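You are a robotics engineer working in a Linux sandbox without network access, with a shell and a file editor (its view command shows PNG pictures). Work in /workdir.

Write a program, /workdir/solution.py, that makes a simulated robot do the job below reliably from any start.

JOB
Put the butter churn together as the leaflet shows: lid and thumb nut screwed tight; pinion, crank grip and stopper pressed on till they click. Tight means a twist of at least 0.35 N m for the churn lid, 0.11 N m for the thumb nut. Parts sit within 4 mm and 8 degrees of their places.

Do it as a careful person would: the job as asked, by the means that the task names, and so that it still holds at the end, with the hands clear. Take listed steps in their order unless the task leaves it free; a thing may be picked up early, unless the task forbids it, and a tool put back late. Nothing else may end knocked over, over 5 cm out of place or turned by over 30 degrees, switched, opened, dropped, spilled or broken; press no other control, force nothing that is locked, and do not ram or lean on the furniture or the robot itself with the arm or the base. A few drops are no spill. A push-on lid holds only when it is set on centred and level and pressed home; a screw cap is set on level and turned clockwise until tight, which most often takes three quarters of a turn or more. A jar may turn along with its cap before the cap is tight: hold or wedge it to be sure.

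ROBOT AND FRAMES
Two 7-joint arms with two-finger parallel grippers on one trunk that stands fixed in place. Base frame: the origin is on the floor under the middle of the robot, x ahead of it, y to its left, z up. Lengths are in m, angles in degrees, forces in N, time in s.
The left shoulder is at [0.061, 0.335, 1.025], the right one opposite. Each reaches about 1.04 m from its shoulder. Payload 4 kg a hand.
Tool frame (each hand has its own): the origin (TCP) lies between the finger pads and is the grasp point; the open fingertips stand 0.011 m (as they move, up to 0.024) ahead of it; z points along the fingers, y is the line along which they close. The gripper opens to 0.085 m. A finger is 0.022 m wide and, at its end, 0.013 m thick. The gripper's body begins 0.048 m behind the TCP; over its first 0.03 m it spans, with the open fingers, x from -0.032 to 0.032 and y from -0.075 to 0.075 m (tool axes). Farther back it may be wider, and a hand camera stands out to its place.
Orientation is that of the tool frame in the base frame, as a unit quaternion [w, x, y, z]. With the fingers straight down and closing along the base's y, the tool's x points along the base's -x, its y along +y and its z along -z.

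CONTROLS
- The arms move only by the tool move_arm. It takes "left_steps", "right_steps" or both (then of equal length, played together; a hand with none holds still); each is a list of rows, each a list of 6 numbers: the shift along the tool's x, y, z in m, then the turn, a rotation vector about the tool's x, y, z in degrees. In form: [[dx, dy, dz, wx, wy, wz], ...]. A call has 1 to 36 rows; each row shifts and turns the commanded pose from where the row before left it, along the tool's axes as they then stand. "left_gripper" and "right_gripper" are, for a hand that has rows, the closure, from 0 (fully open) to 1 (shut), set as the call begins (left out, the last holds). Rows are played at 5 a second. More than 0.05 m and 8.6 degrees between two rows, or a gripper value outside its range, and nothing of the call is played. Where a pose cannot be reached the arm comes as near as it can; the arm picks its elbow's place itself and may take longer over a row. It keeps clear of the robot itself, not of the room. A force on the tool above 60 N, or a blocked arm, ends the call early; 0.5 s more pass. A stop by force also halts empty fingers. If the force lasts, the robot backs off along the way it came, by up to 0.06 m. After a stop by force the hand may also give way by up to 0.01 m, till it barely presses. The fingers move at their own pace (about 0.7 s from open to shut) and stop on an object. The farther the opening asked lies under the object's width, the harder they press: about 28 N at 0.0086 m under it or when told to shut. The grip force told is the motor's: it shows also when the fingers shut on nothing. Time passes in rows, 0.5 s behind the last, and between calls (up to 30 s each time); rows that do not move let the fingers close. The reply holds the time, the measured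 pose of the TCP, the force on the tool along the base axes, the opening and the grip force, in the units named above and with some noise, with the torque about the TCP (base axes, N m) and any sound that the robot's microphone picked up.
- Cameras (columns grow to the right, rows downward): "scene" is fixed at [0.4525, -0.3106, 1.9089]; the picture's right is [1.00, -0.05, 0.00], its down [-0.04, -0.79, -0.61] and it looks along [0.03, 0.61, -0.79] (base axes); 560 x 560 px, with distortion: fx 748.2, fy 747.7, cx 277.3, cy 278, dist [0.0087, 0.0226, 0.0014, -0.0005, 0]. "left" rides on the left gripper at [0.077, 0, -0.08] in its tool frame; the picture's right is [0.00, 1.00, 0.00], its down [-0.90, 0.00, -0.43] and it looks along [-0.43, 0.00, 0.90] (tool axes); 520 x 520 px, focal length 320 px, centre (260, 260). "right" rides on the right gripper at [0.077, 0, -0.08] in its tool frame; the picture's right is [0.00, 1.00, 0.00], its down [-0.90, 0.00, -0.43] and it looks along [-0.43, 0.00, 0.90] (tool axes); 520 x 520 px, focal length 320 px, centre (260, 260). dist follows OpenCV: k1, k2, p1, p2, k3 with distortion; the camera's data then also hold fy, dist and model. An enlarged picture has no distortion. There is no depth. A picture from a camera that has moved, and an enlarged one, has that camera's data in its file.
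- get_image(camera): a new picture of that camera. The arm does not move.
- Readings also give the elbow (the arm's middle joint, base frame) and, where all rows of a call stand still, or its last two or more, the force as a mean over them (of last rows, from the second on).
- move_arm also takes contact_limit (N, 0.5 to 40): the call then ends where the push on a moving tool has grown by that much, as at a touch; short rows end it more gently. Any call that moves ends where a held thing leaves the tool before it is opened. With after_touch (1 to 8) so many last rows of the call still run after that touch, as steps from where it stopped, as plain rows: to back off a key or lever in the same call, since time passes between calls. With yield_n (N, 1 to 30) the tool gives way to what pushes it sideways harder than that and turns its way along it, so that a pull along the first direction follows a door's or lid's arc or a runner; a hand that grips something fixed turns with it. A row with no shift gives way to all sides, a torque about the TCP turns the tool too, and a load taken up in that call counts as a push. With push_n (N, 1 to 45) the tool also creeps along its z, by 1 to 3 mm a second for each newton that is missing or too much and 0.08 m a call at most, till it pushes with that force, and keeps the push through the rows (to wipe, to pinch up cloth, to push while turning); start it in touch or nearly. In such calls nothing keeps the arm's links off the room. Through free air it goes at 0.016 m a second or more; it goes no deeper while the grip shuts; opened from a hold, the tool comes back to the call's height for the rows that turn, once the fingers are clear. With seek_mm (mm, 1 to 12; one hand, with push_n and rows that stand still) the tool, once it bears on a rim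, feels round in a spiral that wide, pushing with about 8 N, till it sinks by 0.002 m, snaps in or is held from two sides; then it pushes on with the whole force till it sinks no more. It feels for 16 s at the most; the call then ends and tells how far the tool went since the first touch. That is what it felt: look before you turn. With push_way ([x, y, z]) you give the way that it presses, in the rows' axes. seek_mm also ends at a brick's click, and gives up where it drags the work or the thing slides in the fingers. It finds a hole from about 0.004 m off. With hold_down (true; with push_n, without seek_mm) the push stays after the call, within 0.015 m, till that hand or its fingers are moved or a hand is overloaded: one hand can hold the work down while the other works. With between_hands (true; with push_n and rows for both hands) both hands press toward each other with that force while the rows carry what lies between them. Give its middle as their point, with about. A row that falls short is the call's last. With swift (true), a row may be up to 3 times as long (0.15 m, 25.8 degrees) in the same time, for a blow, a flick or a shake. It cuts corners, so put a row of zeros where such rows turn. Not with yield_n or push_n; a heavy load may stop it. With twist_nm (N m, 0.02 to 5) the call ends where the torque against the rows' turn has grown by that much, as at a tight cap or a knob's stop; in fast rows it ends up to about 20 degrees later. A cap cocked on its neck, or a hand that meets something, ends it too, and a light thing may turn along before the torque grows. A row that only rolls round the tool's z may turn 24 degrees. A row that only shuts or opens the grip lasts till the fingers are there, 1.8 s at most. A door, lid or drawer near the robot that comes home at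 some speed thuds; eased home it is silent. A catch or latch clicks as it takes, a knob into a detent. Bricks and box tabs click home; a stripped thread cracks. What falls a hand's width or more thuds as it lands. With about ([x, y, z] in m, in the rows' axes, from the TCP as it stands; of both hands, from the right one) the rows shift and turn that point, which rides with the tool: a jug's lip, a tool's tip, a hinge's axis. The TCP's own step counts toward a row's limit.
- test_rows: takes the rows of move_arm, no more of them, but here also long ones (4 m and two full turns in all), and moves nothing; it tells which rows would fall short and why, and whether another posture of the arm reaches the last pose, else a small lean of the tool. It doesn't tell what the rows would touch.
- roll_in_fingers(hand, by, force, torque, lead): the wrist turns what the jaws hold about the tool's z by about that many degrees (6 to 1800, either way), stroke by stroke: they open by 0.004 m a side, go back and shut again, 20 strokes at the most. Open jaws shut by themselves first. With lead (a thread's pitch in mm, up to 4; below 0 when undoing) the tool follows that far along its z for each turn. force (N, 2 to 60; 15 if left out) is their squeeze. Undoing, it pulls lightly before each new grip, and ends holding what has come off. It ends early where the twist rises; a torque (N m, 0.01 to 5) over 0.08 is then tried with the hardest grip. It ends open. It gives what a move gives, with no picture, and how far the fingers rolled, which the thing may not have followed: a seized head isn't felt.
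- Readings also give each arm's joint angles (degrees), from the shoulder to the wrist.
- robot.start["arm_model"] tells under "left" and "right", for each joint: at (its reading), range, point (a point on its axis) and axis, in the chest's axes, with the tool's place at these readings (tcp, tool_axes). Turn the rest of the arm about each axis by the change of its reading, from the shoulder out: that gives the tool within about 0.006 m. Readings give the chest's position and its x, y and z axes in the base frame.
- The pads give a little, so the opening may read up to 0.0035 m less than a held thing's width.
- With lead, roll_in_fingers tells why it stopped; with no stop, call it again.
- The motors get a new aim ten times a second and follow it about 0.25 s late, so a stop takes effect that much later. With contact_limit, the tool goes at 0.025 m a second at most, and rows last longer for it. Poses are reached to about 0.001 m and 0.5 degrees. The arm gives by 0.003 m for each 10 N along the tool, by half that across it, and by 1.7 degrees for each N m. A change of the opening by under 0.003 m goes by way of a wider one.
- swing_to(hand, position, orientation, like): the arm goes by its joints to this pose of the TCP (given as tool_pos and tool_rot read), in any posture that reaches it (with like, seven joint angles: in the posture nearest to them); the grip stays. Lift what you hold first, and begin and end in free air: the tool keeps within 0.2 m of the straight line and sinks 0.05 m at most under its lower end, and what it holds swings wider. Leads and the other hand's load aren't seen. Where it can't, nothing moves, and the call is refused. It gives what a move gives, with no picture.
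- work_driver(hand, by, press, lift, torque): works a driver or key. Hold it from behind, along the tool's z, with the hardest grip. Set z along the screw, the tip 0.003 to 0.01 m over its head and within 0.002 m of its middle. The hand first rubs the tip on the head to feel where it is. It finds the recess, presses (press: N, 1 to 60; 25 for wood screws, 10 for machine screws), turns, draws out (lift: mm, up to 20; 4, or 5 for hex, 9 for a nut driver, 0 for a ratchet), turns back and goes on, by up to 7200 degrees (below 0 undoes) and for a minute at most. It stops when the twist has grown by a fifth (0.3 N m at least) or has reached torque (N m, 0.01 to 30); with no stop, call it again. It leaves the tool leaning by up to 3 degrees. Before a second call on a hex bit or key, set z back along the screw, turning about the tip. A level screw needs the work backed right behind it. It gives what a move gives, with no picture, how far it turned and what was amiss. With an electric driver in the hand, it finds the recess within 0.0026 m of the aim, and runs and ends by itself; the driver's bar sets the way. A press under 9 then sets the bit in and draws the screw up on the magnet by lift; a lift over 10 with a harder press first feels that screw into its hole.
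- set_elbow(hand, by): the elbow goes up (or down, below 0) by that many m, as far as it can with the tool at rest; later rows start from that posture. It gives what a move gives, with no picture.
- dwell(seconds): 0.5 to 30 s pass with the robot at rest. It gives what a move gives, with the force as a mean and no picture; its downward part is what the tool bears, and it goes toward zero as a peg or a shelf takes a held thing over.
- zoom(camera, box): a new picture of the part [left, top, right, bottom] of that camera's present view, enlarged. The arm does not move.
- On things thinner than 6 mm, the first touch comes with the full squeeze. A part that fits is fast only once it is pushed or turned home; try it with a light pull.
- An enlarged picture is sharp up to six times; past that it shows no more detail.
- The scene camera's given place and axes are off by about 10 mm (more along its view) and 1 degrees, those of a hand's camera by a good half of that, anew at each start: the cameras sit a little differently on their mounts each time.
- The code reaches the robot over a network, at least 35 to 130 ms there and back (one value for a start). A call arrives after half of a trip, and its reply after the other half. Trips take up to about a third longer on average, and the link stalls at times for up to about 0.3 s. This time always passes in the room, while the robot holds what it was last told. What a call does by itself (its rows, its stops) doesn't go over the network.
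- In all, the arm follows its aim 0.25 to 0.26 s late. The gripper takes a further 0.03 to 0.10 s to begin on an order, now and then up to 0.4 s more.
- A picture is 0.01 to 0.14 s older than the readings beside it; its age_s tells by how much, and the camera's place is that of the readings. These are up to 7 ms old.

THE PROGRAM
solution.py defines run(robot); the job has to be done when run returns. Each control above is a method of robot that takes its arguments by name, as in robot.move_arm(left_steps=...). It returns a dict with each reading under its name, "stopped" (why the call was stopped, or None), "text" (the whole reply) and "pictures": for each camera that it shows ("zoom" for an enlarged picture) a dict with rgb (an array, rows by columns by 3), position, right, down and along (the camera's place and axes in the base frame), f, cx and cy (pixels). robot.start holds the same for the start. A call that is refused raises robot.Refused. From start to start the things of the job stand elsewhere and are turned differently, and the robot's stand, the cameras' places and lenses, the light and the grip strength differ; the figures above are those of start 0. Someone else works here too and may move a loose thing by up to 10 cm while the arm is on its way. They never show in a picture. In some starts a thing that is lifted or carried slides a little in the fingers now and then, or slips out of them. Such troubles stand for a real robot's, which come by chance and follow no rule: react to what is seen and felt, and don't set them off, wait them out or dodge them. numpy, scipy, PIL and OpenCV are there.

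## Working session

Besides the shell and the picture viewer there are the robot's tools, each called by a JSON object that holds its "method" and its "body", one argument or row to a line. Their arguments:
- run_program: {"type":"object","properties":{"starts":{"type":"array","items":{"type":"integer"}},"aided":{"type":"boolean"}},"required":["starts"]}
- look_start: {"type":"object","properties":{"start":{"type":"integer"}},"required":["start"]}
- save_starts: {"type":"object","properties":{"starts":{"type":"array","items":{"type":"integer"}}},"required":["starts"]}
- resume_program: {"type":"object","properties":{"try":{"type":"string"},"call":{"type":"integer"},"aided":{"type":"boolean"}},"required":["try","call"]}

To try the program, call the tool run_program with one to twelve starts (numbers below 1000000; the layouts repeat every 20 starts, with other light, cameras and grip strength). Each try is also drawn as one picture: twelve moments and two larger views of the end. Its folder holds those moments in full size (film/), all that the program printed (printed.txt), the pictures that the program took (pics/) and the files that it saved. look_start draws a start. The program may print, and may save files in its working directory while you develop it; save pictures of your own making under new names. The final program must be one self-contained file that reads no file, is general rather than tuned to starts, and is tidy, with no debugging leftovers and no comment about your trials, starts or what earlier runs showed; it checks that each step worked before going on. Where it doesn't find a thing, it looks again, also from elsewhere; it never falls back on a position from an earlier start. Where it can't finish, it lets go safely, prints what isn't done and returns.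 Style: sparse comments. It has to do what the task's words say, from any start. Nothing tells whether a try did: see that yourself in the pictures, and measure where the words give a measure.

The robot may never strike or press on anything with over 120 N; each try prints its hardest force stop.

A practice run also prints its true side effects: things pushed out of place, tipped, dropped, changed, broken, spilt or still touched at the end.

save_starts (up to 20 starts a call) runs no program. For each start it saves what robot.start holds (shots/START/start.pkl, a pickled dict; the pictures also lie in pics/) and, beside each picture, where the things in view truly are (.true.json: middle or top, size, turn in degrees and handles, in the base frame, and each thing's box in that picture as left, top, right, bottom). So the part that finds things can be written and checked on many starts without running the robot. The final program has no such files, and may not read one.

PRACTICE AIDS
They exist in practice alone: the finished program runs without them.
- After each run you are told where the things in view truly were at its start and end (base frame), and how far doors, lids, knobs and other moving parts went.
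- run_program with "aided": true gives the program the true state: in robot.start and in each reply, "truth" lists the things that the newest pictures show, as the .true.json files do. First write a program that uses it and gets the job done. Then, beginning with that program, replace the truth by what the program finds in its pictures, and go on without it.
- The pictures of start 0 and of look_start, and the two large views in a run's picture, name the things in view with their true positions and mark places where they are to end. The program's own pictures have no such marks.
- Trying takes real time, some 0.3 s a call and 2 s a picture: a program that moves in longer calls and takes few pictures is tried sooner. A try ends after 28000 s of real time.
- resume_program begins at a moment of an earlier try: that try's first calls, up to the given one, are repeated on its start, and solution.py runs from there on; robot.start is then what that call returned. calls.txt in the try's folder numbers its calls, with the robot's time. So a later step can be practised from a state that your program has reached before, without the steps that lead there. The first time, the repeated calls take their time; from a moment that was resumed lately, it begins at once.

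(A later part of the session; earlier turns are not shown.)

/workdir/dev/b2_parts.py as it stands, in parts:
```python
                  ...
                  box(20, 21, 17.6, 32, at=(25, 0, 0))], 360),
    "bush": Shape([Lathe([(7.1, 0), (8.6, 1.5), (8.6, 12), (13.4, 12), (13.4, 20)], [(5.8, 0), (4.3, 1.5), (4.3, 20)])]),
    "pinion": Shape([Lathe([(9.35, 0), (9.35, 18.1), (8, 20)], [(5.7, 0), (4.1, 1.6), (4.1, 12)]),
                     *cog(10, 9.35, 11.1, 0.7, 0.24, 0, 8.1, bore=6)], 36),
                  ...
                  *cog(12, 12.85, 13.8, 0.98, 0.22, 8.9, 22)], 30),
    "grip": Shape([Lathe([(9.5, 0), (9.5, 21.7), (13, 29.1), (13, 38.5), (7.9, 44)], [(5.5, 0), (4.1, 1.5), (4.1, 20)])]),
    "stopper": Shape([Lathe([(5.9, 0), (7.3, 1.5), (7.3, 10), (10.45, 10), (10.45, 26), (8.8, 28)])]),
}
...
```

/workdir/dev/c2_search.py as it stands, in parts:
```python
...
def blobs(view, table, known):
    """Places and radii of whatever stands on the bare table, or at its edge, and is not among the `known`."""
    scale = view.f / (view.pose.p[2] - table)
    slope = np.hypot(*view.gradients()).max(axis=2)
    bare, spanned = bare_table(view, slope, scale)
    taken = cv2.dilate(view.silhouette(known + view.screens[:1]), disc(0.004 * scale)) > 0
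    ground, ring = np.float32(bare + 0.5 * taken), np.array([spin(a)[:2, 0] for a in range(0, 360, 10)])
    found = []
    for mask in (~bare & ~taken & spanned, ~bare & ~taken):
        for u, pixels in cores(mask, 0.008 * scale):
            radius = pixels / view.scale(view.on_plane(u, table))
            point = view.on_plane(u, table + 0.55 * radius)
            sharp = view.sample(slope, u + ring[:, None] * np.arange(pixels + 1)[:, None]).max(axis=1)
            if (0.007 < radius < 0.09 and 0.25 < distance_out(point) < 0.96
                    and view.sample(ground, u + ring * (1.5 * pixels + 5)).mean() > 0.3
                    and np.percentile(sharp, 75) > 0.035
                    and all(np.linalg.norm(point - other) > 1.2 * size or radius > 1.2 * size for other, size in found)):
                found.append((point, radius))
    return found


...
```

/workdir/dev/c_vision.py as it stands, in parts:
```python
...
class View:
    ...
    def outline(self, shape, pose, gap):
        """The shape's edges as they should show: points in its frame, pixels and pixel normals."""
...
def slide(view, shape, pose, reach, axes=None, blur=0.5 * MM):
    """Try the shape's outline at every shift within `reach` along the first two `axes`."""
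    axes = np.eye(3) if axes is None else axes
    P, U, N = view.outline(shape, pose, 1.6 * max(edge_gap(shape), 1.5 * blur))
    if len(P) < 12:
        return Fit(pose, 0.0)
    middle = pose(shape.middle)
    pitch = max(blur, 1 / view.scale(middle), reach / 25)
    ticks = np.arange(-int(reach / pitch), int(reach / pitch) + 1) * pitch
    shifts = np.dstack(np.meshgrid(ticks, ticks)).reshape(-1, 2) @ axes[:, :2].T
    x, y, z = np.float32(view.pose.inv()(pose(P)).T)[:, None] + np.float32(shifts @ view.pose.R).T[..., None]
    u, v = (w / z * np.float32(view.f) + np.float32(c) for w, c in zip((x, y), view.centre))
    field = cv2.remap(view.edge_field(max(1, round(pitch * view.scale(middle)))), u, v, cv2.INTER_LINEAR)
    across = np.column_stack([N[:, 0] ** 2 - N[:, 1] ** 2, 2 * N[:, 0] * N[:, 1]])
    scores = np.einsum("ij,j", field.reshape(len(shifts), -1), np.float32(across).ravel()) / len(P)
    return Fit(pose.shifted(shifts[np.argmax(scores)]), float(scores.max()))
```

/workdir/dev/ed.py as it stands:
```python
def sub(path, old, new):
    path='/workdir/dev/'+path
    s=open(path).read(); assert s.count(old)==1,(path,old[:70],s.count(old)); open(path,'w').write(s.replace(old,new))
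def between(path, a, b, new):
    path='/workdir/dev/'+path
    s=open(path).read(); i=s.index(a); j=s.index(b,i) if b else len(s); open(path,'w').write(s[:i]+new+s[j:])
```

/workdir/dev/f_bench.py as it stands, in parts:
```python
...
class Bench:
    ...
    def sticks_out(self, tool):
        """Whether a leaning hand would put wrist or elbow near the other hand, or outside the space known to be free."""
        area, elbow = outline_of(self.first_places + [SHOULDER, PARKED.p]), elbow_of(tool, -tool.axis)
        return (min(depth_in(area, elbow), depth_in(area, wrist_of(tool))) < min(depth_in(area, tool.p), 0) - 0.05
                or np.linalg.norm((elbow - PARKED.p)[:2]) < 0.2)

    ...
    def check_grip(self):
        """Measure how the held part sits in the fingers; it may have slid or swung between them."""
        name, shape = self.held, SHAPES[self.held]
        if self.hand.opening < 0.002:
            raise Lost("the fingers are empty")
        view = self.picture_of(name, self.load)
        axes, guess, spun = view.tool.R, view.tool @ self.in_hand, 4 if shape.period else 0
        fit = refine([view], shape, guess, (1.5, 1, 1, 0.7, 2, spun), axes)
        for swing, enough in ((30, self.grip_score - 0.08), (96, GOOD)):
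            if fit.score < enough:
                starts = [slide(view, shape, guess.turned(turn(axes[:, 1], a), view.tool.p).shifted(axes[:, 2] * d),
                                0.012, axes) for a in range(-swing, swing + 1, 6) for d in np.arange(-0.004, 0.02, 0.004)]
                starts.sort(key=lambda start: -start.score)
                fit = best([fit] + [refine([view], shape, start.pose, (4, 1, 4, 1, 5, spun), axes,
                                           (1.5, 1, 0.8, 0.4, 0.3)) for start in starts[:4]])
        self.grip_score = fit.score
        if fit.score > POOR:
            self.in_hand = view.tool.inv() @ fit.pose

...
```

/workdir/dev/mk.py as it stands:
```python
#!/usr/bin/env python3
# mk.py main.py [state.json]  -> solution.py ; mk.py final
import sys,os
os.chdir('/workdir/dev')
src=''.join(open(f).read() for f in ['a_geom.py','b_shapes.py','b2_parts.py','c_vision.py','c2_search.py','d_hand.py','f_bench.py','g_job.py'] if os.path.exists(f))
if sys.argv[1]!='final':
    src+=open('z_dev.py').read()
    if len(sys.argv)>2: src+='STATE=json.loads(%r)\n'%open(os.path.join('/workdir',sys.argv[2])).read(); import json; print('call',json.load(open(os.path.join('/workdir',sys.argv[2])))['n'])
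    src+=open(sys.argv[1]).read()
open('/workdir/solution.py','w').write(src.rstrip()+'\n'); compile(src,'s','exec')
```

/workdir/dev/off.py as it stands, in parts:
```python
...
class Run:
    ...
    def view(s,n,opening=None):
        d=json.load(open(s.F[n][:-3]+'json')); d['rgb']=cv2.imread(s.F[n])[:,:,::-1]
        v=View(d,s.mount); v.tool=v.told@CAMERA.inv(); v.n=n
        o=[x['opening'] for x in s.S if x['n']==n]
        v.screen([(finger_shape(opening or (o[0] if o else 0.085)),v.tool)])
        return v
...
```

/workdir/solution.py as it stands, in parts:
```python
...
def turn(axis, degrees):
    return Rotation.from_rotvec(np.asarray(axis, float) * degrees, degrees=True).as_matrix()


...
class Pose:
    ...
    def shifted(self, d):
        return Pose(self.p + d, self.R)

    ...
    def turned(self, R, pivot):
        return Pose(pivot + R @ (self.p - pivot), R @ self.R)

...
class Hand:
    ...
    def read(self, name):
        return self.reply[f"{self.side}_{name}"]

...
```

```bash
cd /workdir; cat > /tmp/e.py <<'EOF'
exec(open('/workdir/dev/ed.py').read())
sub('b2_parts.py','''(13.4, 20)], [(5.8, 0), (4.3, 1.5), (4.3, 20)])]),''','''(13.4, 20)],
                         [(5.8, 0), (4.3, 1.5), (4.3, 20)])]),''')
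sub('b2_parts.py','''(7.9, 44)], [(5.5, 0), (4.1, 1.5), (4.1, 20)])]),''','''(7.9, 44)],
                         [(5.5, 0), (4.1, 1.5), (4.1, 20)])]),''')
sub('c2_search.py','''and all(np.linalg.norm(point - other) > 1.2 * size or radius > 1.2 * size for other, size in found)):''',
 '''and all(max(np.linalg.norm(point - other), radius) > 1.2 * size for other, size in found)):''')
sub('f_bench.py','''"""Whether a leaning hand would put wrist or elbow near the other hand, or outside the space known to be free."""''',
 '''"""Whether a leaning hand would put wrist or elbow near the other hand, or outside the known free space."""''')
sub('f_bench.py','''                starts = [slide(view, shape, guess.turned(turn(axes[:, 1], a), view.tool.p).shifted(axes[:, 2] * d),
                                0.012, axes) for a in range(-swing, swing + 1, 6) for d in np.arange(-0.004, 0.02, 0.004)]
''','''                swung = [guess.turned(turn(axes[:, 1], a), view.tool.p) for a in range(-swing, swing + 1, 6)]
                starts = [slide(view, shape, pose.shifted(axes[:, 2] * d), 0.012, axes)
                          for pose in swung for d in np.arange(-0.004, 0.02, 0.004)]
''')
sub('c_vision.py','''    P, U, N = view.outline(shape, pose, 1.6 * max''','''    P, _, N = view.outline(shape, pose, 1.6 * max''')
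EOF
python3 /tmp/e.py && python3 dev/mk.py final && awk 'length>120{print FNR": "length}' solution.py; python3 -m pyflakes solution.py 2>&1 | head; wc -l solution.py; cp solution.py dev/final_044.py; rm -rf runs/04[0-3]_*/pics
```

```text
python3.13: No module named pyflakes
1664 solution.py
```

{"method": "run_program", "body": {
  "starts": [200,201,202,203,204,205,206]
}}

```text
start 200: the program ran to its end; ended at 767 s after 378 calls; force stops 0; side effects: none; picture: runs/044_start200/film.png
truly, at the start (base frame, m): churn jar middle [0.559, 0.545, 0.802], turned -41.0 degrees; churn dasher middle [0.431, 0.673, 0.829], turned 10.0 degrees; shaft bush middle [0.323, 0.51, 0.75], turned 50.0 degrees; drive gear middle [0.275, 0.688, 0.752], turned 51.0 degrees; churn crank middle [0.519, 0.332, 0.756], turned -53.0 degrees; churn lid middle [0.679, 0.374, 0.782], turned -22.0 degrees; pinion gear middle [0.406, 0.561, 0.75], turned 73.0 degrees; thumb nut middle [0.602, 0.255, 0.751], turned 55.0 degrees; crank grip middle [0.802, 0.265, 0.762], turned 57.0 degrees; stopper middle [0.377, 0.773, 0.754], turned 35.0 degrees; dasher block middle [0.431, 0.673, 0.754], turned 10.0 degrees
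truly, at the end (base frame, m): churn jar middle [0.559, 0.542, 0.802], turned -46.0 degrees; churn dasher middle [0.578, 0.523, 0.828], turned -14.0 degrees; shaft bush middle [0.577, 0.523, 0.883], turned 26.0 degrees; drive gear middle [0.604, 0.499, 0.906], turned 8.0 degrees; churn crank middle [0.627, 0.478, 0.934], turned -41.0 degrees; churn lid middle [0.577, 0.523, 0.896], turned -43.0 degrees; pinion gear middle [0.578, 0.523, 0.904], turned -121.0 degrees; thumb nut middle [0.604, 0.498, 0.942], turned -45.0 degrees; crank grip middle [0.65, 0.458, 0.951], turned 76.0 degrees; stopper middle [0.552, 0.546, 0.885], turned -17.0 degrees; dasher block middle [0.431, 0.674, 0.754], turned 10.0 degrees
The churn is put together.

start 201: the program ran to its end; ended at 1147 s after 540 calls; force stops 5, the hardest at 91 N; side effects: churn jar on the floor; churn dasher on the floor; churn lid on the floor; churn wheel on the floor; churn crank on the floor; churn nut on the floor; picture: runs/044_start201/film.png
truly, at the start (base frame, m): churn jar middle [0.516, 0.508, 0.802], turned -27.0 degrees; churn dasher middle [0.478, 0.706, 0.829], turned 63.0 degrees; shaft bush middle [0.437, 0.431, 0.75], turned 46.0 degrees; drive gear middle [0.307, 0.642, 0.752], turned 51.0 degrees; churn crank middle [0.533, 0.284, 0.756], turned -44.0 degrees; churn lid middle [0.701, 0.392, 0.782], turned -45.0 degrees; pinion gear middle [0.339, 0.543, 0.75], turned 77.0 degrees; thumb nut middle [0.651, 0.267, 0.751], turned 40.0 degrees; crank grip middle [0.79, 0.261, 0.762], turned 11.0 degrees; stopper middle [0.451, 0.785, 0.754], turned 11.0 degrees; dasher block middle [0.478, 0.706, 0.754], turned 63.0 degrees; churn leaflet middle [0.769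, 0.737, 0.873], turned -41.0 degrees
truly, at the end (base frame, m): churn jar middle [0.191, 0.244, 0.08], turned 11.0 degrees; churn dasher middle [0.208, 0.214, 0.055], turned 11.0 degrees; shaft bush middle [0.218, 0.167, 0.056], turned 11.0 degrees; drive gear middle [0.237, 0.146, 0.024], turned -169.0 degrees; churn crank middle [0.271, 0.124, 0.017], turned 11.0 degrees; churn lid middle [0.22, 0.155, 0.057], turned 11.0 degrees; pinion gear middle [0.223, 0.139, 0.055], turned 11.0 degrees; thumb nut middle [0.243, 0.112, 0.024], turned 9.0 degrees; crank grip middle [0.79, 0.261, 0.762], turned 11.0 degrees; stopper middle [0.451, 0.785, 0.754], turned 11.0 degrees
Stopped: the churn is not where it was. Not fitted: nut, grip, stopper

start 202: the program ran to its end; ended at 723 s after 344 calls; force stops 0; side effects: none; picture: runs/044_start202/film.png
truly, at the start (base frame, m): churn jar middle [0.533, 0.497, 0.802], turned -62.0 degrees; churn dasher middle [0.475, 0.668, 0.829], turned 35.0 degrees; shaft bush middle [0.375, 0.423, 0.75], turned 69.0 degrees; drive gear middle [0.305, 0.639, 0.752], turned 49.0 degrees; churn crank middle [0.527, 0.314, 0.756], turned -18.0 degrees; churn lid middle [0.735, 0.368, 0.782], turned -18.0 degrees; pinion gear middle [0.352, 0.524, 0.75], turned 44.0 degrees; thumb nut middle [0.601, 0.357, 0.751], turned 57.0 degrees; crank grip middle [0.585, 0.256, 0.762], turned 69.0 degrees; stopper middle [0.275, 0.698, 0.754], turned 52.0 degrees; dasher block middle [0.475, 0.668, 0.754], turned 35.0 degrees
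truly, at the end (base frame, m): churn jar middle [0.534, 0.495, 0.802], turned -62.0 degrees; churn dasher middle [0.547, 0.471, 0.828], turned 21.0 degrees; shaft bush middle [0.547, 0.471, 0.883], turned 40.0 degrees; drive gear middle [0.565, 0.44, 0.906], turned -9.0 degrees; churn crank middle [0.58, 0.414, 0.934], turned -60.0 degrees; churn lid middle [0.547, 0.471, 0.896], turned -60.0 degrees; pinion gear middle [0.547, 0.471, 0.904], turned 7.0 degrees; thumb nut middle [0.565, 0.44, 0.942], turned -176.0 degrees; crank grip middle [0.595, 0.387, 0.951], turned 89.0 degrees; stopper middle [0.529, 0.5, 0.885], turned 129.0 degrees
The churn is put together.

start 203: the program ran to its end; ended at 544 s after 259 calls; force stops 0; side effects: none; picture: runs/044_start203/film.png
truly, at the start (base frame, m): churn jar middle [0.5, 0.498, 0.802], turned -43.0 degrees; churn dasher middle [0.504, 0.675, 0.829], turned 28.0 degrees; shaft bush middle [0.323, 0.487, 0.75], turned 31.0 degrees; drive gear middle [0.276, 0.625, 0.752], turned 40.0 degrees; churn crank middle [0.583, 0.3, 0.756], turned -61.0 degrees; churn lid middle [0.716, 0.381, 0.782], turned -35.0 degrees; pinion gear middle [0.402, 0.657, 0.75], turned 23.0 degrees; thumb nut middle [0.517, 0.287, 0.751], turned 30.0 degrees; crank grip middle [0.617, 0.214, 0.762], turned 52.0 degrees; stopper middle [0.472, 0.752, 0.754], turned 75.0 degrees; dasher block middle [0.504, 0.675, 0.754], turned 28.0 degrees
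truly, at the end (base frame, m): churn jar middle [0.503, 0.498, 0.802], turned -45.0 degrees; churn dasher middle [0.522, 0.479, 0.828], turned 4.0 degrees; shaft bush middle [0.522, 0.48, 0.883], turned 8.0 degrees; drive gear middle [0.549, 0.456, 0.906], turned 8.0 degrees; churn crank middle [0.572, 0.436, 0.934], turned -39.0 degrees; churn lid middle [0.521, 0.479, 0.896], turned -41.0 degrees; pinion gear middle [0.522, 0.479, 0.904], turned -5.0 degrees; thumb nut middle [0.549, 0.456, 0.942], turned -73.0 degrees; crank grip middle [0.596, 0.417, 0.951], turned 71.0 degrees; stopper middle [0.496, 0.501, 0.885], turned 13.0 degrees
The churn is put together.

start 204: the program ran to its end; ended at 602 s after 279 calls; force stops 0; side effects: none; picture: runs/044_start204/film.png
truly, at the start (base frame, m): churn jar middle [0.562, 0.542, 0.802], turned -17.0 degrees; churn dasher middle [0.425, 0.644, 0.829], turned 74.0 degrees; shaft bush middle [0.358, 0.429, 0.75], turned 74.0 degrees; drive gear middle [0.299, 0.68, 0.752], turned 55.0 degrees; churn crank middle [0.561, 0.274, 0.756], turned 3.0 degrees; churn lid middle [0.681, 0.406, 0.782], turned -34.0 degrees; pinion gear middle [0.429, 0.482, 0.75], turned 82.0 degrees; thumb nut middle [0.734, 0.306, 0.751], turned 8.0 degrees; crank grip middle [0.66, 0.157, 0.762], turned 79.0 degrees; stopper middle [0.327, 0.612, 0.754], turned 32.0 degrees; dasher block middle [0.425, 0.644, 0.754], turned 74.0 degrees; churn leaflet middle [0.814, 0.651, 0.873], turned -58.0 degrees
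truly, at the end (base frame, m): churn jar middle [0.563, 0.542, 0.802], turned -21.0 degrees; churn dasher middle [0.588, 0.532, 0.828], turned 49.0 degrees; shaft bush middle [0.588, 0.532, 0.883], turned 64.0 degrees; drive gear middle [0.622, 0.52, 0.906], turned 14.0 degrees; churn crank middle [0.65, 0.508, 0.934], turned -23.0 degrees; churn lid middle [0.588, 0.532, 0.896], turned -20.0 degrees; pinion gear middle [0.588, 0.532, 0.904], turned 92.0 degrees; thumb nut middle [0.622, 0.52, 0.942], turned -104.0 degrees; crank grip middle [0.678, 0.496, 0.951], turned 116.0 degrees; stopper middle [0.556, 0.544, 0.885], turned 2.0 degrees; dasher block middle [0.425, 0.644, 0.754], turned 74.0 degrees
The churn is put together.

start 205: the program ran to its end; ended at 560 s after 267 calls; force stops 0; side effects: none; picture: runs/044_start205/film.png
truly, at the start (base frame, m): churn jar middle [0.577, 0.522, 0.802], turned -26.0 degrees; churn dasher middle [0.409, 0.611, 0.829], turned 72.0 degrees; shaft bush middle [0.459, 0.426, 0.75], turned 28.0 degrees; drive gear middle [0.305, 0.648, 0.752], turned 33.0 degrees; churn crank middle [0.539, 0.301, 0.756], turned -50.0 degrees; churn lid middle [0.683, 0.368, 0.782], turned -27.0 degrees; pinion gear middle [0.349, 0.521, 0.75], turned 49.0 degrees; thumb nut middle [0.61, 0.241, 0.751], turned 29.0 degrees; crank grip middle [0.82, 0.335, 0.762], turned 49.0 degrees; stopper middle [0.328, 0.719, 0.754], turned 75.0 degrees; dasher block middle [0.409, 0.611, 0.754], turned 72.0 degrees
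truly, at the end (base frame, m): churn jar middle [0.578, 0.524, 0.802], turned -27.0 degrees; churn dasher middle [0.602, 0.513, 0.828], turned 54.0 degrees; shaft bush middle [0.602, 0.512, 0.883], turned 39.0 degrees; drive gear middle [0.634, 0.498, 0.906], turned -4.0 degrees; churn crank middle [0.663, 0.486, 0.934], turned -23.0 degrees; churn lid middle [0.602, 0.512, 0.896], turned -23.0 degrees; pinion gear middle [0.602, 0.513, 0.904], turned 54.0 degrees; thumb nut middle [0.635, 0.498, 0.942], turned -66.0 degrees; crank grip middle [0.691, 0.474, 0.951], turned 66.0 degrees; stopper middle [0.57, 0.525, 0.885], turned 33.0 degrees; dasher block middle [0.408, 0.611, 0.754], turned 72.0 degrees
The churn is put together.

start 206: the program ran to its end; ended at 649 s after 343 calls; force stops 0; side effects: none; picture: runs/044_start206/film.png
truly, at the start (base frame, m): churn jar middle [0.5, 0.509, 0.802], turned -45.0 degrees; churn dasher middle [0.527, 0.688, 0.829], turned 25.0 degrees; shaft bush middle [0.421, 0.4, 0.75], turned 36.0 degrees; drive gear middle [0.394, 0.639, 0.752], turned 78.0 degrees; churn crank middle [0.58, 0.294, 0.756], turned -39.0 degrees; churn lid middle [0.708, 0.418, 0.782], turned -22.0 degrees; pinion gear middle [0.326, 0.54, 0.75], turned 72.0 degrees; thumb nut middle [0.527, 0.251, 0.751], turned 47.0 degrees; crank grip middle [0.785, 0.32, 0.762], turned 28.0 degrees; stopper middle [0.337, 0.677, 0.754], turned 66.0 degrees; dasher block middle [0.527, 0.688, 0.754], turned 25.0 degrees; churn leaflet middle [0.744, 0.755, 0.873], turned -38.0 degrees
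truly, at the end (base frame, m): churn jar middle [0.501, 0.506, 0.802], turned -50.0 degrees; churn dasher middle [0.518, 0.485, 0.828], turned -1.0 degrees; shaft bush middle [0.518, 0.486, 0.883], turned 35.0 degrees; drive gear middle [0.542, 0.46, 0.906], turned 48.0 degrees; churn crank middle [0.563, 0.437, 0.934], turned -49.0 degrees; churn lid middle [0.518, 0.486, 0.896], turned -46.0 degrees; pinion gear middle [0.518, 0.485, 0.904], turned 17.0 degrees; thumb nut middle [0.543, 0.46, 0.942], turned -58.0 degrees; crank grip middle [0.583, 0.414, 0.951], turned 38.0 degrees; stopper middle [0.494, 0.51, 0.885], turned 12.0 degrees
The churn is put together.
```

View /workdir/runs/044_start201/film.png

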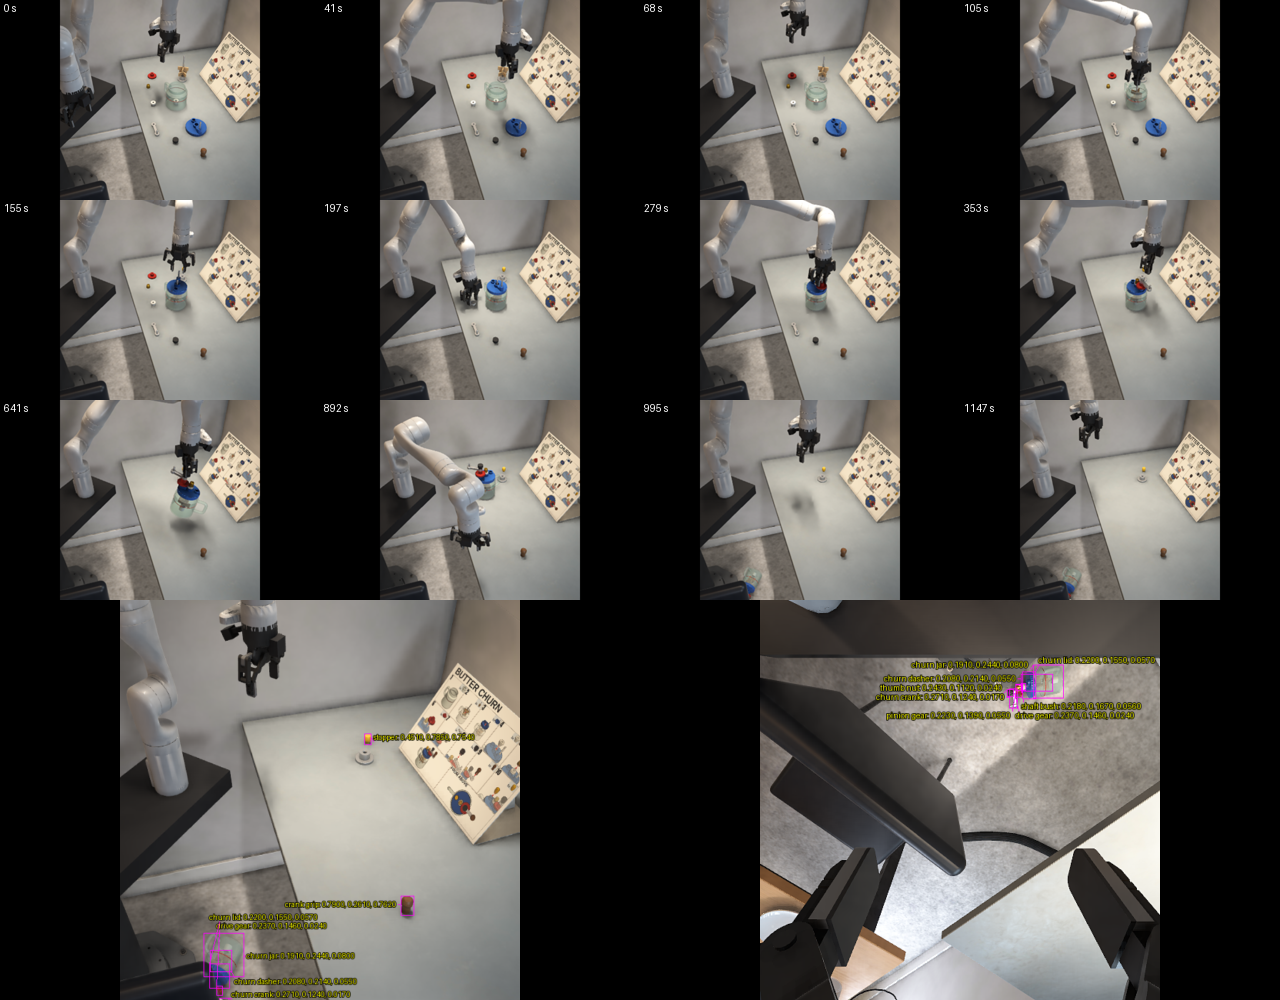

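```bash
cd /workdir; ls runs/044_start201 runs/044_start201/film; ls runs/044_start201/pics | wc -l; head -5 runs/044_start201/calls.txt | cut -c1-300; grep -n -i "stop\|roll_in" runs/044_start201/calls.txt | cut -c1-260 | head -60
```

```text
runs/044_start201:
calls.txt
film
film.png
pics
printed.txt
solution.py

runs/044_start201/film:
00_0s.png
01_41s.png
02_68s.png
03_105s.png
04_155s.png
05_197s.png
06_279s.png
07_353s.png
08_641s.png
09_892s.png
10_995s.png
11_1147s.png
640
1 2.4 s move_arm
2 4.5 s move_arm
3 5.5 s move_arm
4 5.6 s zoom
5 5.8 s zoom
230:230 425.2 s roll_in_fingers
231:231 491.1 s roll_in_fingers
232:232 543.9 s roll_in_fingers
```

```bash
cd /workdir; sed -n 205,330p runs/044_start201/calls.txt | awk '{printf "%s %s %s | ", $1,$2,$4} NR%6==0{print ""}'; echo; ls runs/044_start201/pics | grep png | sed -n 70,140p | tr '\n' ' '
```

```text
205 320.6 move_arm | 206 322.2 move_arm | 207 322.4 zoom | 208 326.5 move_arm | 209 326.6 zoom | 210 327.3 zoom | 
211 332.5 move_arm | 212 334.9 move_arm | 213 336.1 move_arm | 214 337.8 move_arm | 215 340.6 move_arm | 216 340.8 zoom | 
217 342.9 move_arm | 218 345.5 move_arm | 219 346.8 move_arm | 220 348.4 move_arm | 221 348.6 zoom | 222 352.7 move_arm | 
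223 352.9 zoom | 224 353.3 zoom | 225 354.8 move_arm | 226 354.9 zoom | 227 357.2 move_arm | 228 358.6 move_arm | 
229 360.3 move_arm | 230 425.2 roll_in_fingers | 231 491.1 roll_in_fingers | 232 543.9 roll_in_fingers | 233 548.9 move_arm | 234 550.2 move_arm | 
235 551.8 move_arm | 236 553.2 move_arm | 237 554.8 move_arm | 238 556.3 move_arm | 239 557.7 move_arm | 240 559.1 move_arm | 
241 560.6 move_arm | 242 562.1 move_arm | 243 563.8 move_arm | 244 564.8 move_arm | 245 566.1 move_arm | 246 571.8 move_arm | 
247 571.9 zoom | 248 574.0 move_arm | 249 574.1 zoom | 250 574.3 zoom | 251 575.6 zoom | 252 576.9 zoom | 
253 577.9 zoom | 254 578.1 zoom | 255 585.8 move_arm | 256 586.0 zoom | 257 586.2 zoom | 258 587.6 zoom | 
259 587.8 zoom | 260 587.9 zoom | 261 593.2 move_arm | 262 593.3 zoom | 263 593.5 zoom | 264 594.7 zoom | 
265 596.1 zoom | 266 597.3 zoom | 267 603.2 move_arm | 268 604.2 move_arm | 269 604.4 zoom | 270 604.6 zoom | 
271 606.1 zoom | 272 606.3 zoom | 273 606.4 zoom | 274 613.3 move_arm | 275 613.4 zoom | 276 613.6 zoom | 
277 614.8 zoom | 278 616.2 zoom | 279 616.3 zoom | 280 616.5 zoom | 281 616.6 zoom | 282 618.5 zoom | 
283 618.6 zoom | 284 621.8 move_arm | 285 621.9 zoom | 286 623.6 move_arm | 287 626.4 move_arm | 288 627.7 move_arm | 
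289 629.3 move_arm | 290 629.5 zoom | 291 631.1 move_arm | 292 631.3 zoom | 293 633.8 move_arm | 294 633.9 zoom | 
295 640.6 move_arm | 296 640.8 zoom | 297 641.0 zoom | 298 642.0 zoom | 299 642.2 zoom | 300 643.4 zoom | 
301 643.5 zoom | 302 644.5 zoom | 303 644.7 zoom | 304 650.0 move_arm | 305 651.1 move_arm | 306 651.2 zoom | 
307 651.5 zoom | 308 658.8 move_arm | 309 659.9 move_arm | 310 660.9 move_arm | 311 661.0 zoom | 312 661.2 zoom | 
313 662.2 zoom | 314 662.4 zoom | 315 663.8 zoom | 316 665.1 zoom | 317 667.7 move_arm | 318 669.0 move_arm | 
319 670.4 move_arm | 320 672.6 move_arm | 321 677.0 move_arm | 322 677.2 zoom | 323 677.4 zoom | 324 679.2 zoom | 
325 680.7 zoom | 326 688.7 move_arm | 327 688.8 zoom | 328 689.0 zoom | 329 690.8 zoom | 330 693.0 zoom | 

171_zoom.png 176_zoom.png 180_zoom.png 181_zoom.png 184_zoom.png 189_zoom.png 192_zoom.png 197_zoom.png 200_zoom.png 201_zoom.png 203_zoom.png 213_zoom.png 215_zoom.png 220_zoom.png 223_zoom.png 224_zoom.png 226_zoom.png 233_zoom.png 236_zoom.png 241_zoom.png 243_zoom.png 244_zoom.png 251_zoom.png 256_zoom.png 259_zoom.png 260_zoom.png 262_zoom.png 286_zoom.png 289_zoom.png 290_zoom.png 291_zoom.png 292_zoom.png 293_zoom.png 294_zoom.png 296_zoom.png 297_zoom.png 298_zoom.png 299_zoom.png 300_zoom.png 302_zoom.png 303_zoom.png 304_zoom.png 305_zoom.png 306_zoom.png 309_zoom.png 311_zoom.png 312_zoom.png 313_zoom.png 314_zoom.png 316_zoom.png 317_zoom.png 318_zoom.png 319_zoom.png 320_zoom.png 321_zoom.png 322_zoom.png 323_zoom.png 324_zoom.png 326_zoom.png 331_zoom.png 333_zoom.png 335_zoom.png 338_zoom.png 339_zoom.png 340_zoom.png 341_zoom.png 342_zoom.png 343_zoom.png 344_zoom.png 345_zoom.png 348_zoom.png 
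```

```bash
cd /workdir; python3 - <<'EOF'
from PIL import Image, ImageDraw
names=[259,260,262,286,289,290,291,292,331,333,335,338]
W=Image.new('RGB',(4*400,3*400))
for k,n in enumerate(names):
    im=Image.open(f'runs/044_start201/pics/{n}_zoom.png').convert('RGB').resize((400,400))
    ImageDraw.Draw(im).text((5,5),str(n),fill=(255,255,0))
    W.paste(im,(400*(k%4),400*(k//4)))
W.save('v/a.png')
EOF
cat runs/044_start201/pics/286_zoom.json; ls runs/044_start201/pics | sed -n 1,12p
```

```text
{"position": [0.4978, 0.4627, 1.1204], "right": [0.1165, 0.9932, -0.0012], "down": [0.8983, -0.1049, 0.4268], "along": [0.4237, -0.0508, -0.9044], "f": 687.7, "cx": 225.6, "cy": 485.6, "age_s": 0.029}000_left.json
000_left.png
000_right.json
000_right.png
000_scene.json
000_scene.png
005_zoom.json
005_zoom.png
006_zoom.json
006_zoom.png
007_zoom.json
007_zoom.png
```

View /workdir/v/a.png

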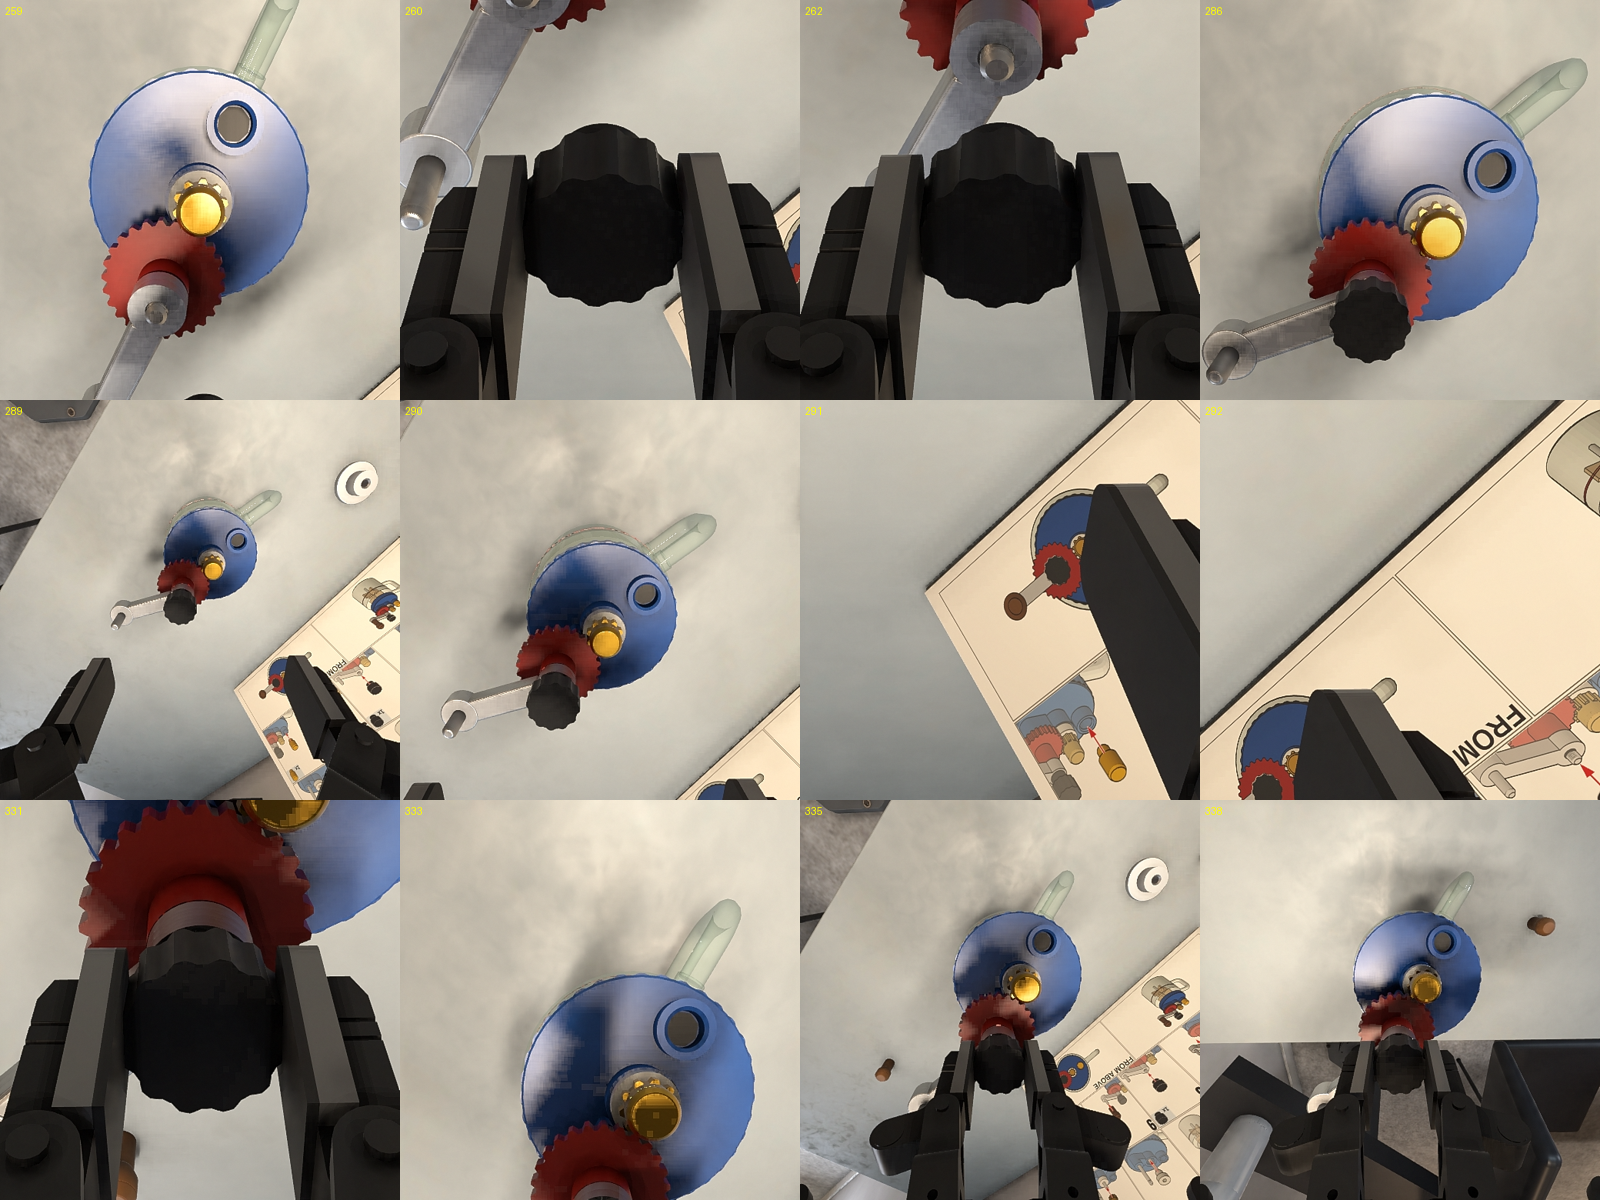

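```bash
cd /workdir; cat dev/off.py | head -50; cat dev/z_dev.py | head -90; cat dev/e0.py; ls runs/044_start201/pics | grep png | sed -n 1,70p | tr '\n' ' '
```

```text
import pickle,sys,time,os,glob,json
for f in ['a_geom','b_shapes','b2_parts','c_vision','c2_search','d_hand','f_bench','g_job']:
    if os.path.exists(f'/workdir/dev/{f}.py'): exec(compile(open(f'/workdir/dev/{f}.py').read(),f,'exec'))
np.set_printoptions(precision=4, suppress=True, linewidth=160)
NAMES={'stopper':'stopper','drive gear':'gear','pinion gear':'pinion','shaft bush':'bush','churn jar':'jar','churn crank':'crank','thumb nut':'nut','crank grip':'grip','churn lid':'lid','churn dasher':'dasher','dasher block':'block'}
def ps(p): return f'({p.p[0]*1e3:.1f},{p.p[1]*1e3:.1f},{p.p[2]*1e3:.1f} yaw {p.yaw:.1f} tilt {p.tilt:.1f})'
def draw(view,items,k=1,text=''):
    im=cv2.resize((np.exp(view.tone)-25).clip(0,255)[:,:,::-1].astype('uint8'),None,fx=k,fy=k).copy()
    for shape,pose in items:
        P,U,N=view.outline(shape,pose,edge_gap(shape))
        for u in U: cv2.circle(im,tuple(((u+.5)*k-.5).round().astype(int)),1,(0,255,0),-1)
    cv2.putText(im,text,(5,22),0,0.7,(0,0,255),2)
    return im
def sheet(ims,path='/workdir/v/a.png',cols=4,size=None):
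    ims=[cv2.resize(i,(size,size),interpolation=cv2.INTER_AREA) if size else i for i in ims]
    while len(ims)%cols: ims.append(ims[0]*0)
    cv2.imwrite(path,np.vstack([np.hstack(ims[i:i+cols]) for i in range(0,len(ims),cols)]))
def truepose(t):
    n=NAMES[t['name']]; R=spin(t['yaw']); p=np.array([*t['centre'][:2],t['foot_top_z'][0]])
    if n=='crank': p-=R[:,0]*.030
    if n=='jar': p+=R[:,0]*.0265
    return Pose(p,R)
class Run:
    def __init__(s,tag):
        s.dir=glob.glob('/workdir/runs/'+tag+'*')[0]; s.S=pickle.load(open(s.dir+'/snap.pkl','rb'))
        files=sorted(glob.glob(s.dir+'/pics/*_zoom.png'),key=lambda f:int(f.split('/')[-1].split('_')[0]))
        ns=[int(l.split()[0]) for l in open(s.dir+'/calls.txt') if l.split()[-1]=='zoom']
        s.F=dict(zip(ns[::-1],files[::-1]))
        c=glob.glob(s.dir+'/state_cal.json'); s.mount=Pose(*json.load(open(c[0]))['mount']) if c else Pose()
    def fits(s,name):
        last={}
        for x in s.S:
            if x['name']==name and (x['n'] not in last or x['score']>last[x['n']]['score']-0.05): last[x['n']]=x
        return last
    def view(s,n,opening=None):
        d=json.load(open(s.F[n][:-3]+'json')); d['rgb']=cv2.imread(s.F[n])[:,:,::-1]
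        v=View(d,s.mount); v.tool=v.told@CAMERA.inv(); v.n=n
        o=[x['opening'] for x in s.S if x['n']==n]
        v.screen([(finger_shape(opening or (o[0] if o else 0.085)),v.tool)])
        return v
def survey(tag):
    d=glob.glob('/workdir/runs/'+tag+'*')[0]
    return pickle.load(open(d+'/saved.pkl','rb')), pickle.load(open(d+'/mount.pkl','rb'))
def data(tag):
    d=glob.glob('/workdir/runs/'+tag+'*')[0]; D=pickle.load(open(d+'/data.pkl','rb'))
    mount=Pose(*json.load(open(d+'/state_cal.json'))['mount'])
    return D,mount
def dview(p,mount=None):
    v=View({**p,'rgb':cv2.imdecode(p['rgb'],1)},mount); v.tool=v.told@CAMERA.inv(); v.screen([(finger_shape(0.085),v.tool)]); return v
# dev hooks
import sys, pickle, json, time, traceback, functools
np.set_printoptions(precision=4, suppress=True, linewidth=200)
NAMES={'stopper':'stopper','drive gear':'gear','pinion gear':'pinion','shaft bush':'bush','churn jar':'jar','churn crank':'crank','thumb nut':'nut','crank grip':'grip','churn lid':'lid','churn dasher':'dasher','dasher block':'block'}
LOG=open('log.txt','w'); DEPTH=[0]; SPY=[None]; SNAP=[]
def log(*a): print(' '*DEPTH[0]+' '.join(str(x) for x in a),file=LOG,flush=True)
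def ps(p): return f'({p.p[0]*1e3:.1f},{p.p[1]*1e3:.1f},{p.p[2]*1e3:.1f} yaw {p.yaw:.1f} tilt {p.tilt:.1f})'
def fmt(v):
    if isinstance(v,Pose): return ps(v)
    if isinstance(v,Fit): return f'Fit{ps(v.pose)} s={v.score:.2f}'
    if isinstance(v,(float,np.floating)): return f'{v:.4f}'
    if isinstance(v,(tuple,list)): return '['+','.join(fmt(x) for x in v[:6])+']'
    if isinstance(v,(str,int,bool,np.bool_,type(None))) or isinstance(v,np.ndarray) and v.size<8: return str(v)
    return type(v).__name__
def truepose(t):
    n=NAMES[t['name']]; R=spin(t['yaw']); p=np.array([*t['centre'][:2],t['foot_top_z'][0]])
    if n=='crank': p-=R[:,0]*.030
    if n=='jar': p+=R[:,0]*.0265
    return Pose(p,R)
class Spy:
    def __init__(s,r,n=0):
        s.r=r; s.start=r.start; s.last=r.start; s.Refused=r.Refused; s.n=n; s.truth={}; s.upd(r.start); SPY[0]=s
    def upd(s,r):
        for t in r.get('truth') or []: s.truth[t['name']]=t
    def __getattr__(s,k):
        def f(**a):
            s.n+=1
            r=s.last=getattr(s.r,k)(**a); s.upd(r)
            args={x:(len(y) if 'steps' in x else round(y,3) if isinstance(y,float) else y) for x,y in a.items() if x!='push_way'}
            if 'left_tool_pos' in r:
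                w,x,y,z=r['left_tool_rot']; p=Pose(r['left_tool_pos'],Rotation.from_quat([x,y,z,w]).as_matrix()@FINGERS_DOWN)
                extra=[l for l in r['text'].split('\n') if not l.startswith(('t:','left_','right_','chest','left joints allow','right joints allow','stops so far','hardest'))]
                log(f"#{s.n} t{r['t']} {k}",str(args).replace("'",'').replace('left_',''),ps(p),'F',r['left_ft_force'],'Tz',r['left_wrist_torque'][2],'w',r['left_opening'],'q7',r['left_joint angles'][6],*(['Q5',r['left_joint angles'][4]] if abs(r['left_joint angles'][4])>90 else []),'el',np.round(r['left_elbow'],2).tolist(),*[e[:400] for e in extra])
            return r
        return f
def trace(cls,*names):
    for n in names:
        def mk(f,n):
            @functools.wraps(f)
            def g(self,*a,**k):
                log('>',n,*[fmt(x) for x in a if not isinstance(x,View)]); DEPTH[0]+=1
                try: r=f(self,*a,**k)
                except Exception as e: DEPTH[0]-=1; log('!',n,repr(e)); raise
                DEPTH[0]-=1
                if r is not None: log('<',n,fmt(r),('in_hand '+ps(Pose(R=FINGERS_DOWN)@self.in_hand) if n=='check_grip' else ''))
                return r
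            return g
        if hasattr(cls,n): setattr(cls,n,mk(getattr(cls,n),n))
_look=Hand.look
def look(self,*a,**k):
    v=_look(self,*a,**k); v.n=SPY[0].n; v.opening=self.opening; return v
Hand.look=look
_refine=refine
def refine(views,shape,pose,*a,**k):
    f=_refine(views,shape,pose,*a,**k)
    name=[n for n in SHAPES if SHAPES[n] is shape]
    for v in views:
        SNAP.append(dict(n=getattr(v,'n',0),name=name[0] if name else '?',guess=(pose.p,pose.R),pose=(f.pose.p,f.pose.R),cam=(v.pose.p,v.pose.R),score=f.score,opening=getattr(v,'opening',0),U=[m[0].project(f.pose(m[1])).astype('f2') for m in f.matches if m[0] is v]))
    return f
def finish(): pickle.dump(SNAP,open('snap.pkl','wb'))
def tr(*names):
    for t in SPY[0].truth.values():
        if NAMES.get(t['name']) in names: log('TRUTH',t['name'],t['centre'],t['yaw'],'tilt',t.get('tilt'),t['foot_top_z'])
_locate=locate
def locate(view,shape,*a,**k):
    f=_locate(view,shape,*a,**k)
    if sys._getframe(1).f_code.co_name not in ('<genexpr>','calibrate'): log('locate',([n for n in SHAPES if SHAPES[n] is shape]+['tip'])[0],fmt(f))
    return f
_scan=Bench.scan
def scan(self,*a):
    r=[e for e in _scan(self,*a) if e[0]>0.25]; log('scan',*[f'{n}:{s:.2f}@{p(SHAPES[n].middle)[0]*1e3:.0f},{p(SHAPES[n].middle)[1]*1e3:.0f},t{p.tilt:.0f}#{v.n}' for s,n,p,v in r if s>0.25]); return r
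Bench.scan=scan
def after(name,g):
    f=getattr(Job,name)
    def h(self,*a,**k):
        try: return f(self,*a,**k)
        finally: g(self,*a)
    setattr(Job,name,h)
def report(job,*names):
    for n in names:
        if n in job.at: log('AT',n,ps(job.at[n]),'mid',job.middle(n))
        tr(n)
def cal(job):
    json.dump(dict(mount=[job.hand.mount.p.tolist(),job.hand.mount.R.tolist()]),open('state_cal.json','w')); log('table',job.table)
    T={NAMES[k]:truepose(t) for k,t in SPY[0].truth.items() if k in NAMES}
    log('SURVEY',*[f'{n}:{np.linalg.norm(p.p-T[n].p)*1e3:.1f}'+(f'/{wrap(p.yaw-T[n].yaw):.0f}' if SHAPES[n].period==360 else '') for n,p in job.at.items() if n in T])
after('sight',report); after('search',lambda j,*n: len(n)==1 and report(j,*n)); after('calibrate',cal); after('fasten',lambda j,n: tr(n,'jar',*['crank']*(n in('nut','grip'))))
after('check_grip',lambda j: j.held and log('grip',j.held,f's={j.grip_score:.2f} skew {j.skew:.1f}',ps(Pose(R=FINGERS_DOWN)@j.in_hand),j.well_held()))
trace(Job,'pick','set_on','fasten','put_down','find','search','slide_on','shaft_tip','withdraw','square_crank')
_advance=Job.advance
000_left.png 000_right.png 000_scene.png 005_zoom.png 006_zoom.png 007_zoom.png 008_zoom.png 010_zoom.png 011_zoom.png 012_zoom.png 013_zoom.png 015_zoom.png 016_zoom.png 017_zoom.png 018_zoom.png 019_zoom.png 020_zoom.png 022_zoom.png 023_zoom.png 024_zoom.png 025_zoom.png 028_zoom.png 029_zoom.png 030_zoom.png 031_zoom.png 032_zoom.png 033_zoom.png 034_zoom.png 035_zoom.png 036_zoom.png 040_zoom.png 041_zoom.png 042_zoom.png 043_zoom.png 044_zoom.png 048_zoom.png 049_zoom.png 052_zoom.png 053_zoom.png 054_zoom.png 057_zoom.png 058_zoom.png 059_zoom.png 061_zoom.png 062_zoom.png 066_zoom.png 067_zoom.png 068_zoom.png 071_zoom.png 075_zoom.png 081_zoom.png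 084_zoom.png 085_zoom.png 087_zoom.png 096_zoom.png 099_zoom.png 105_zoom.png 107_zoom.png 108_zoom.png 109_zoom.png 112_zoom.png 144_zoom.png 146_zoom.png 152_zoom.png 155_zoom.png 156_zoom.png 158_zoom.png 159_zoom.png 167_zoom.png 171_zoom.png 
```

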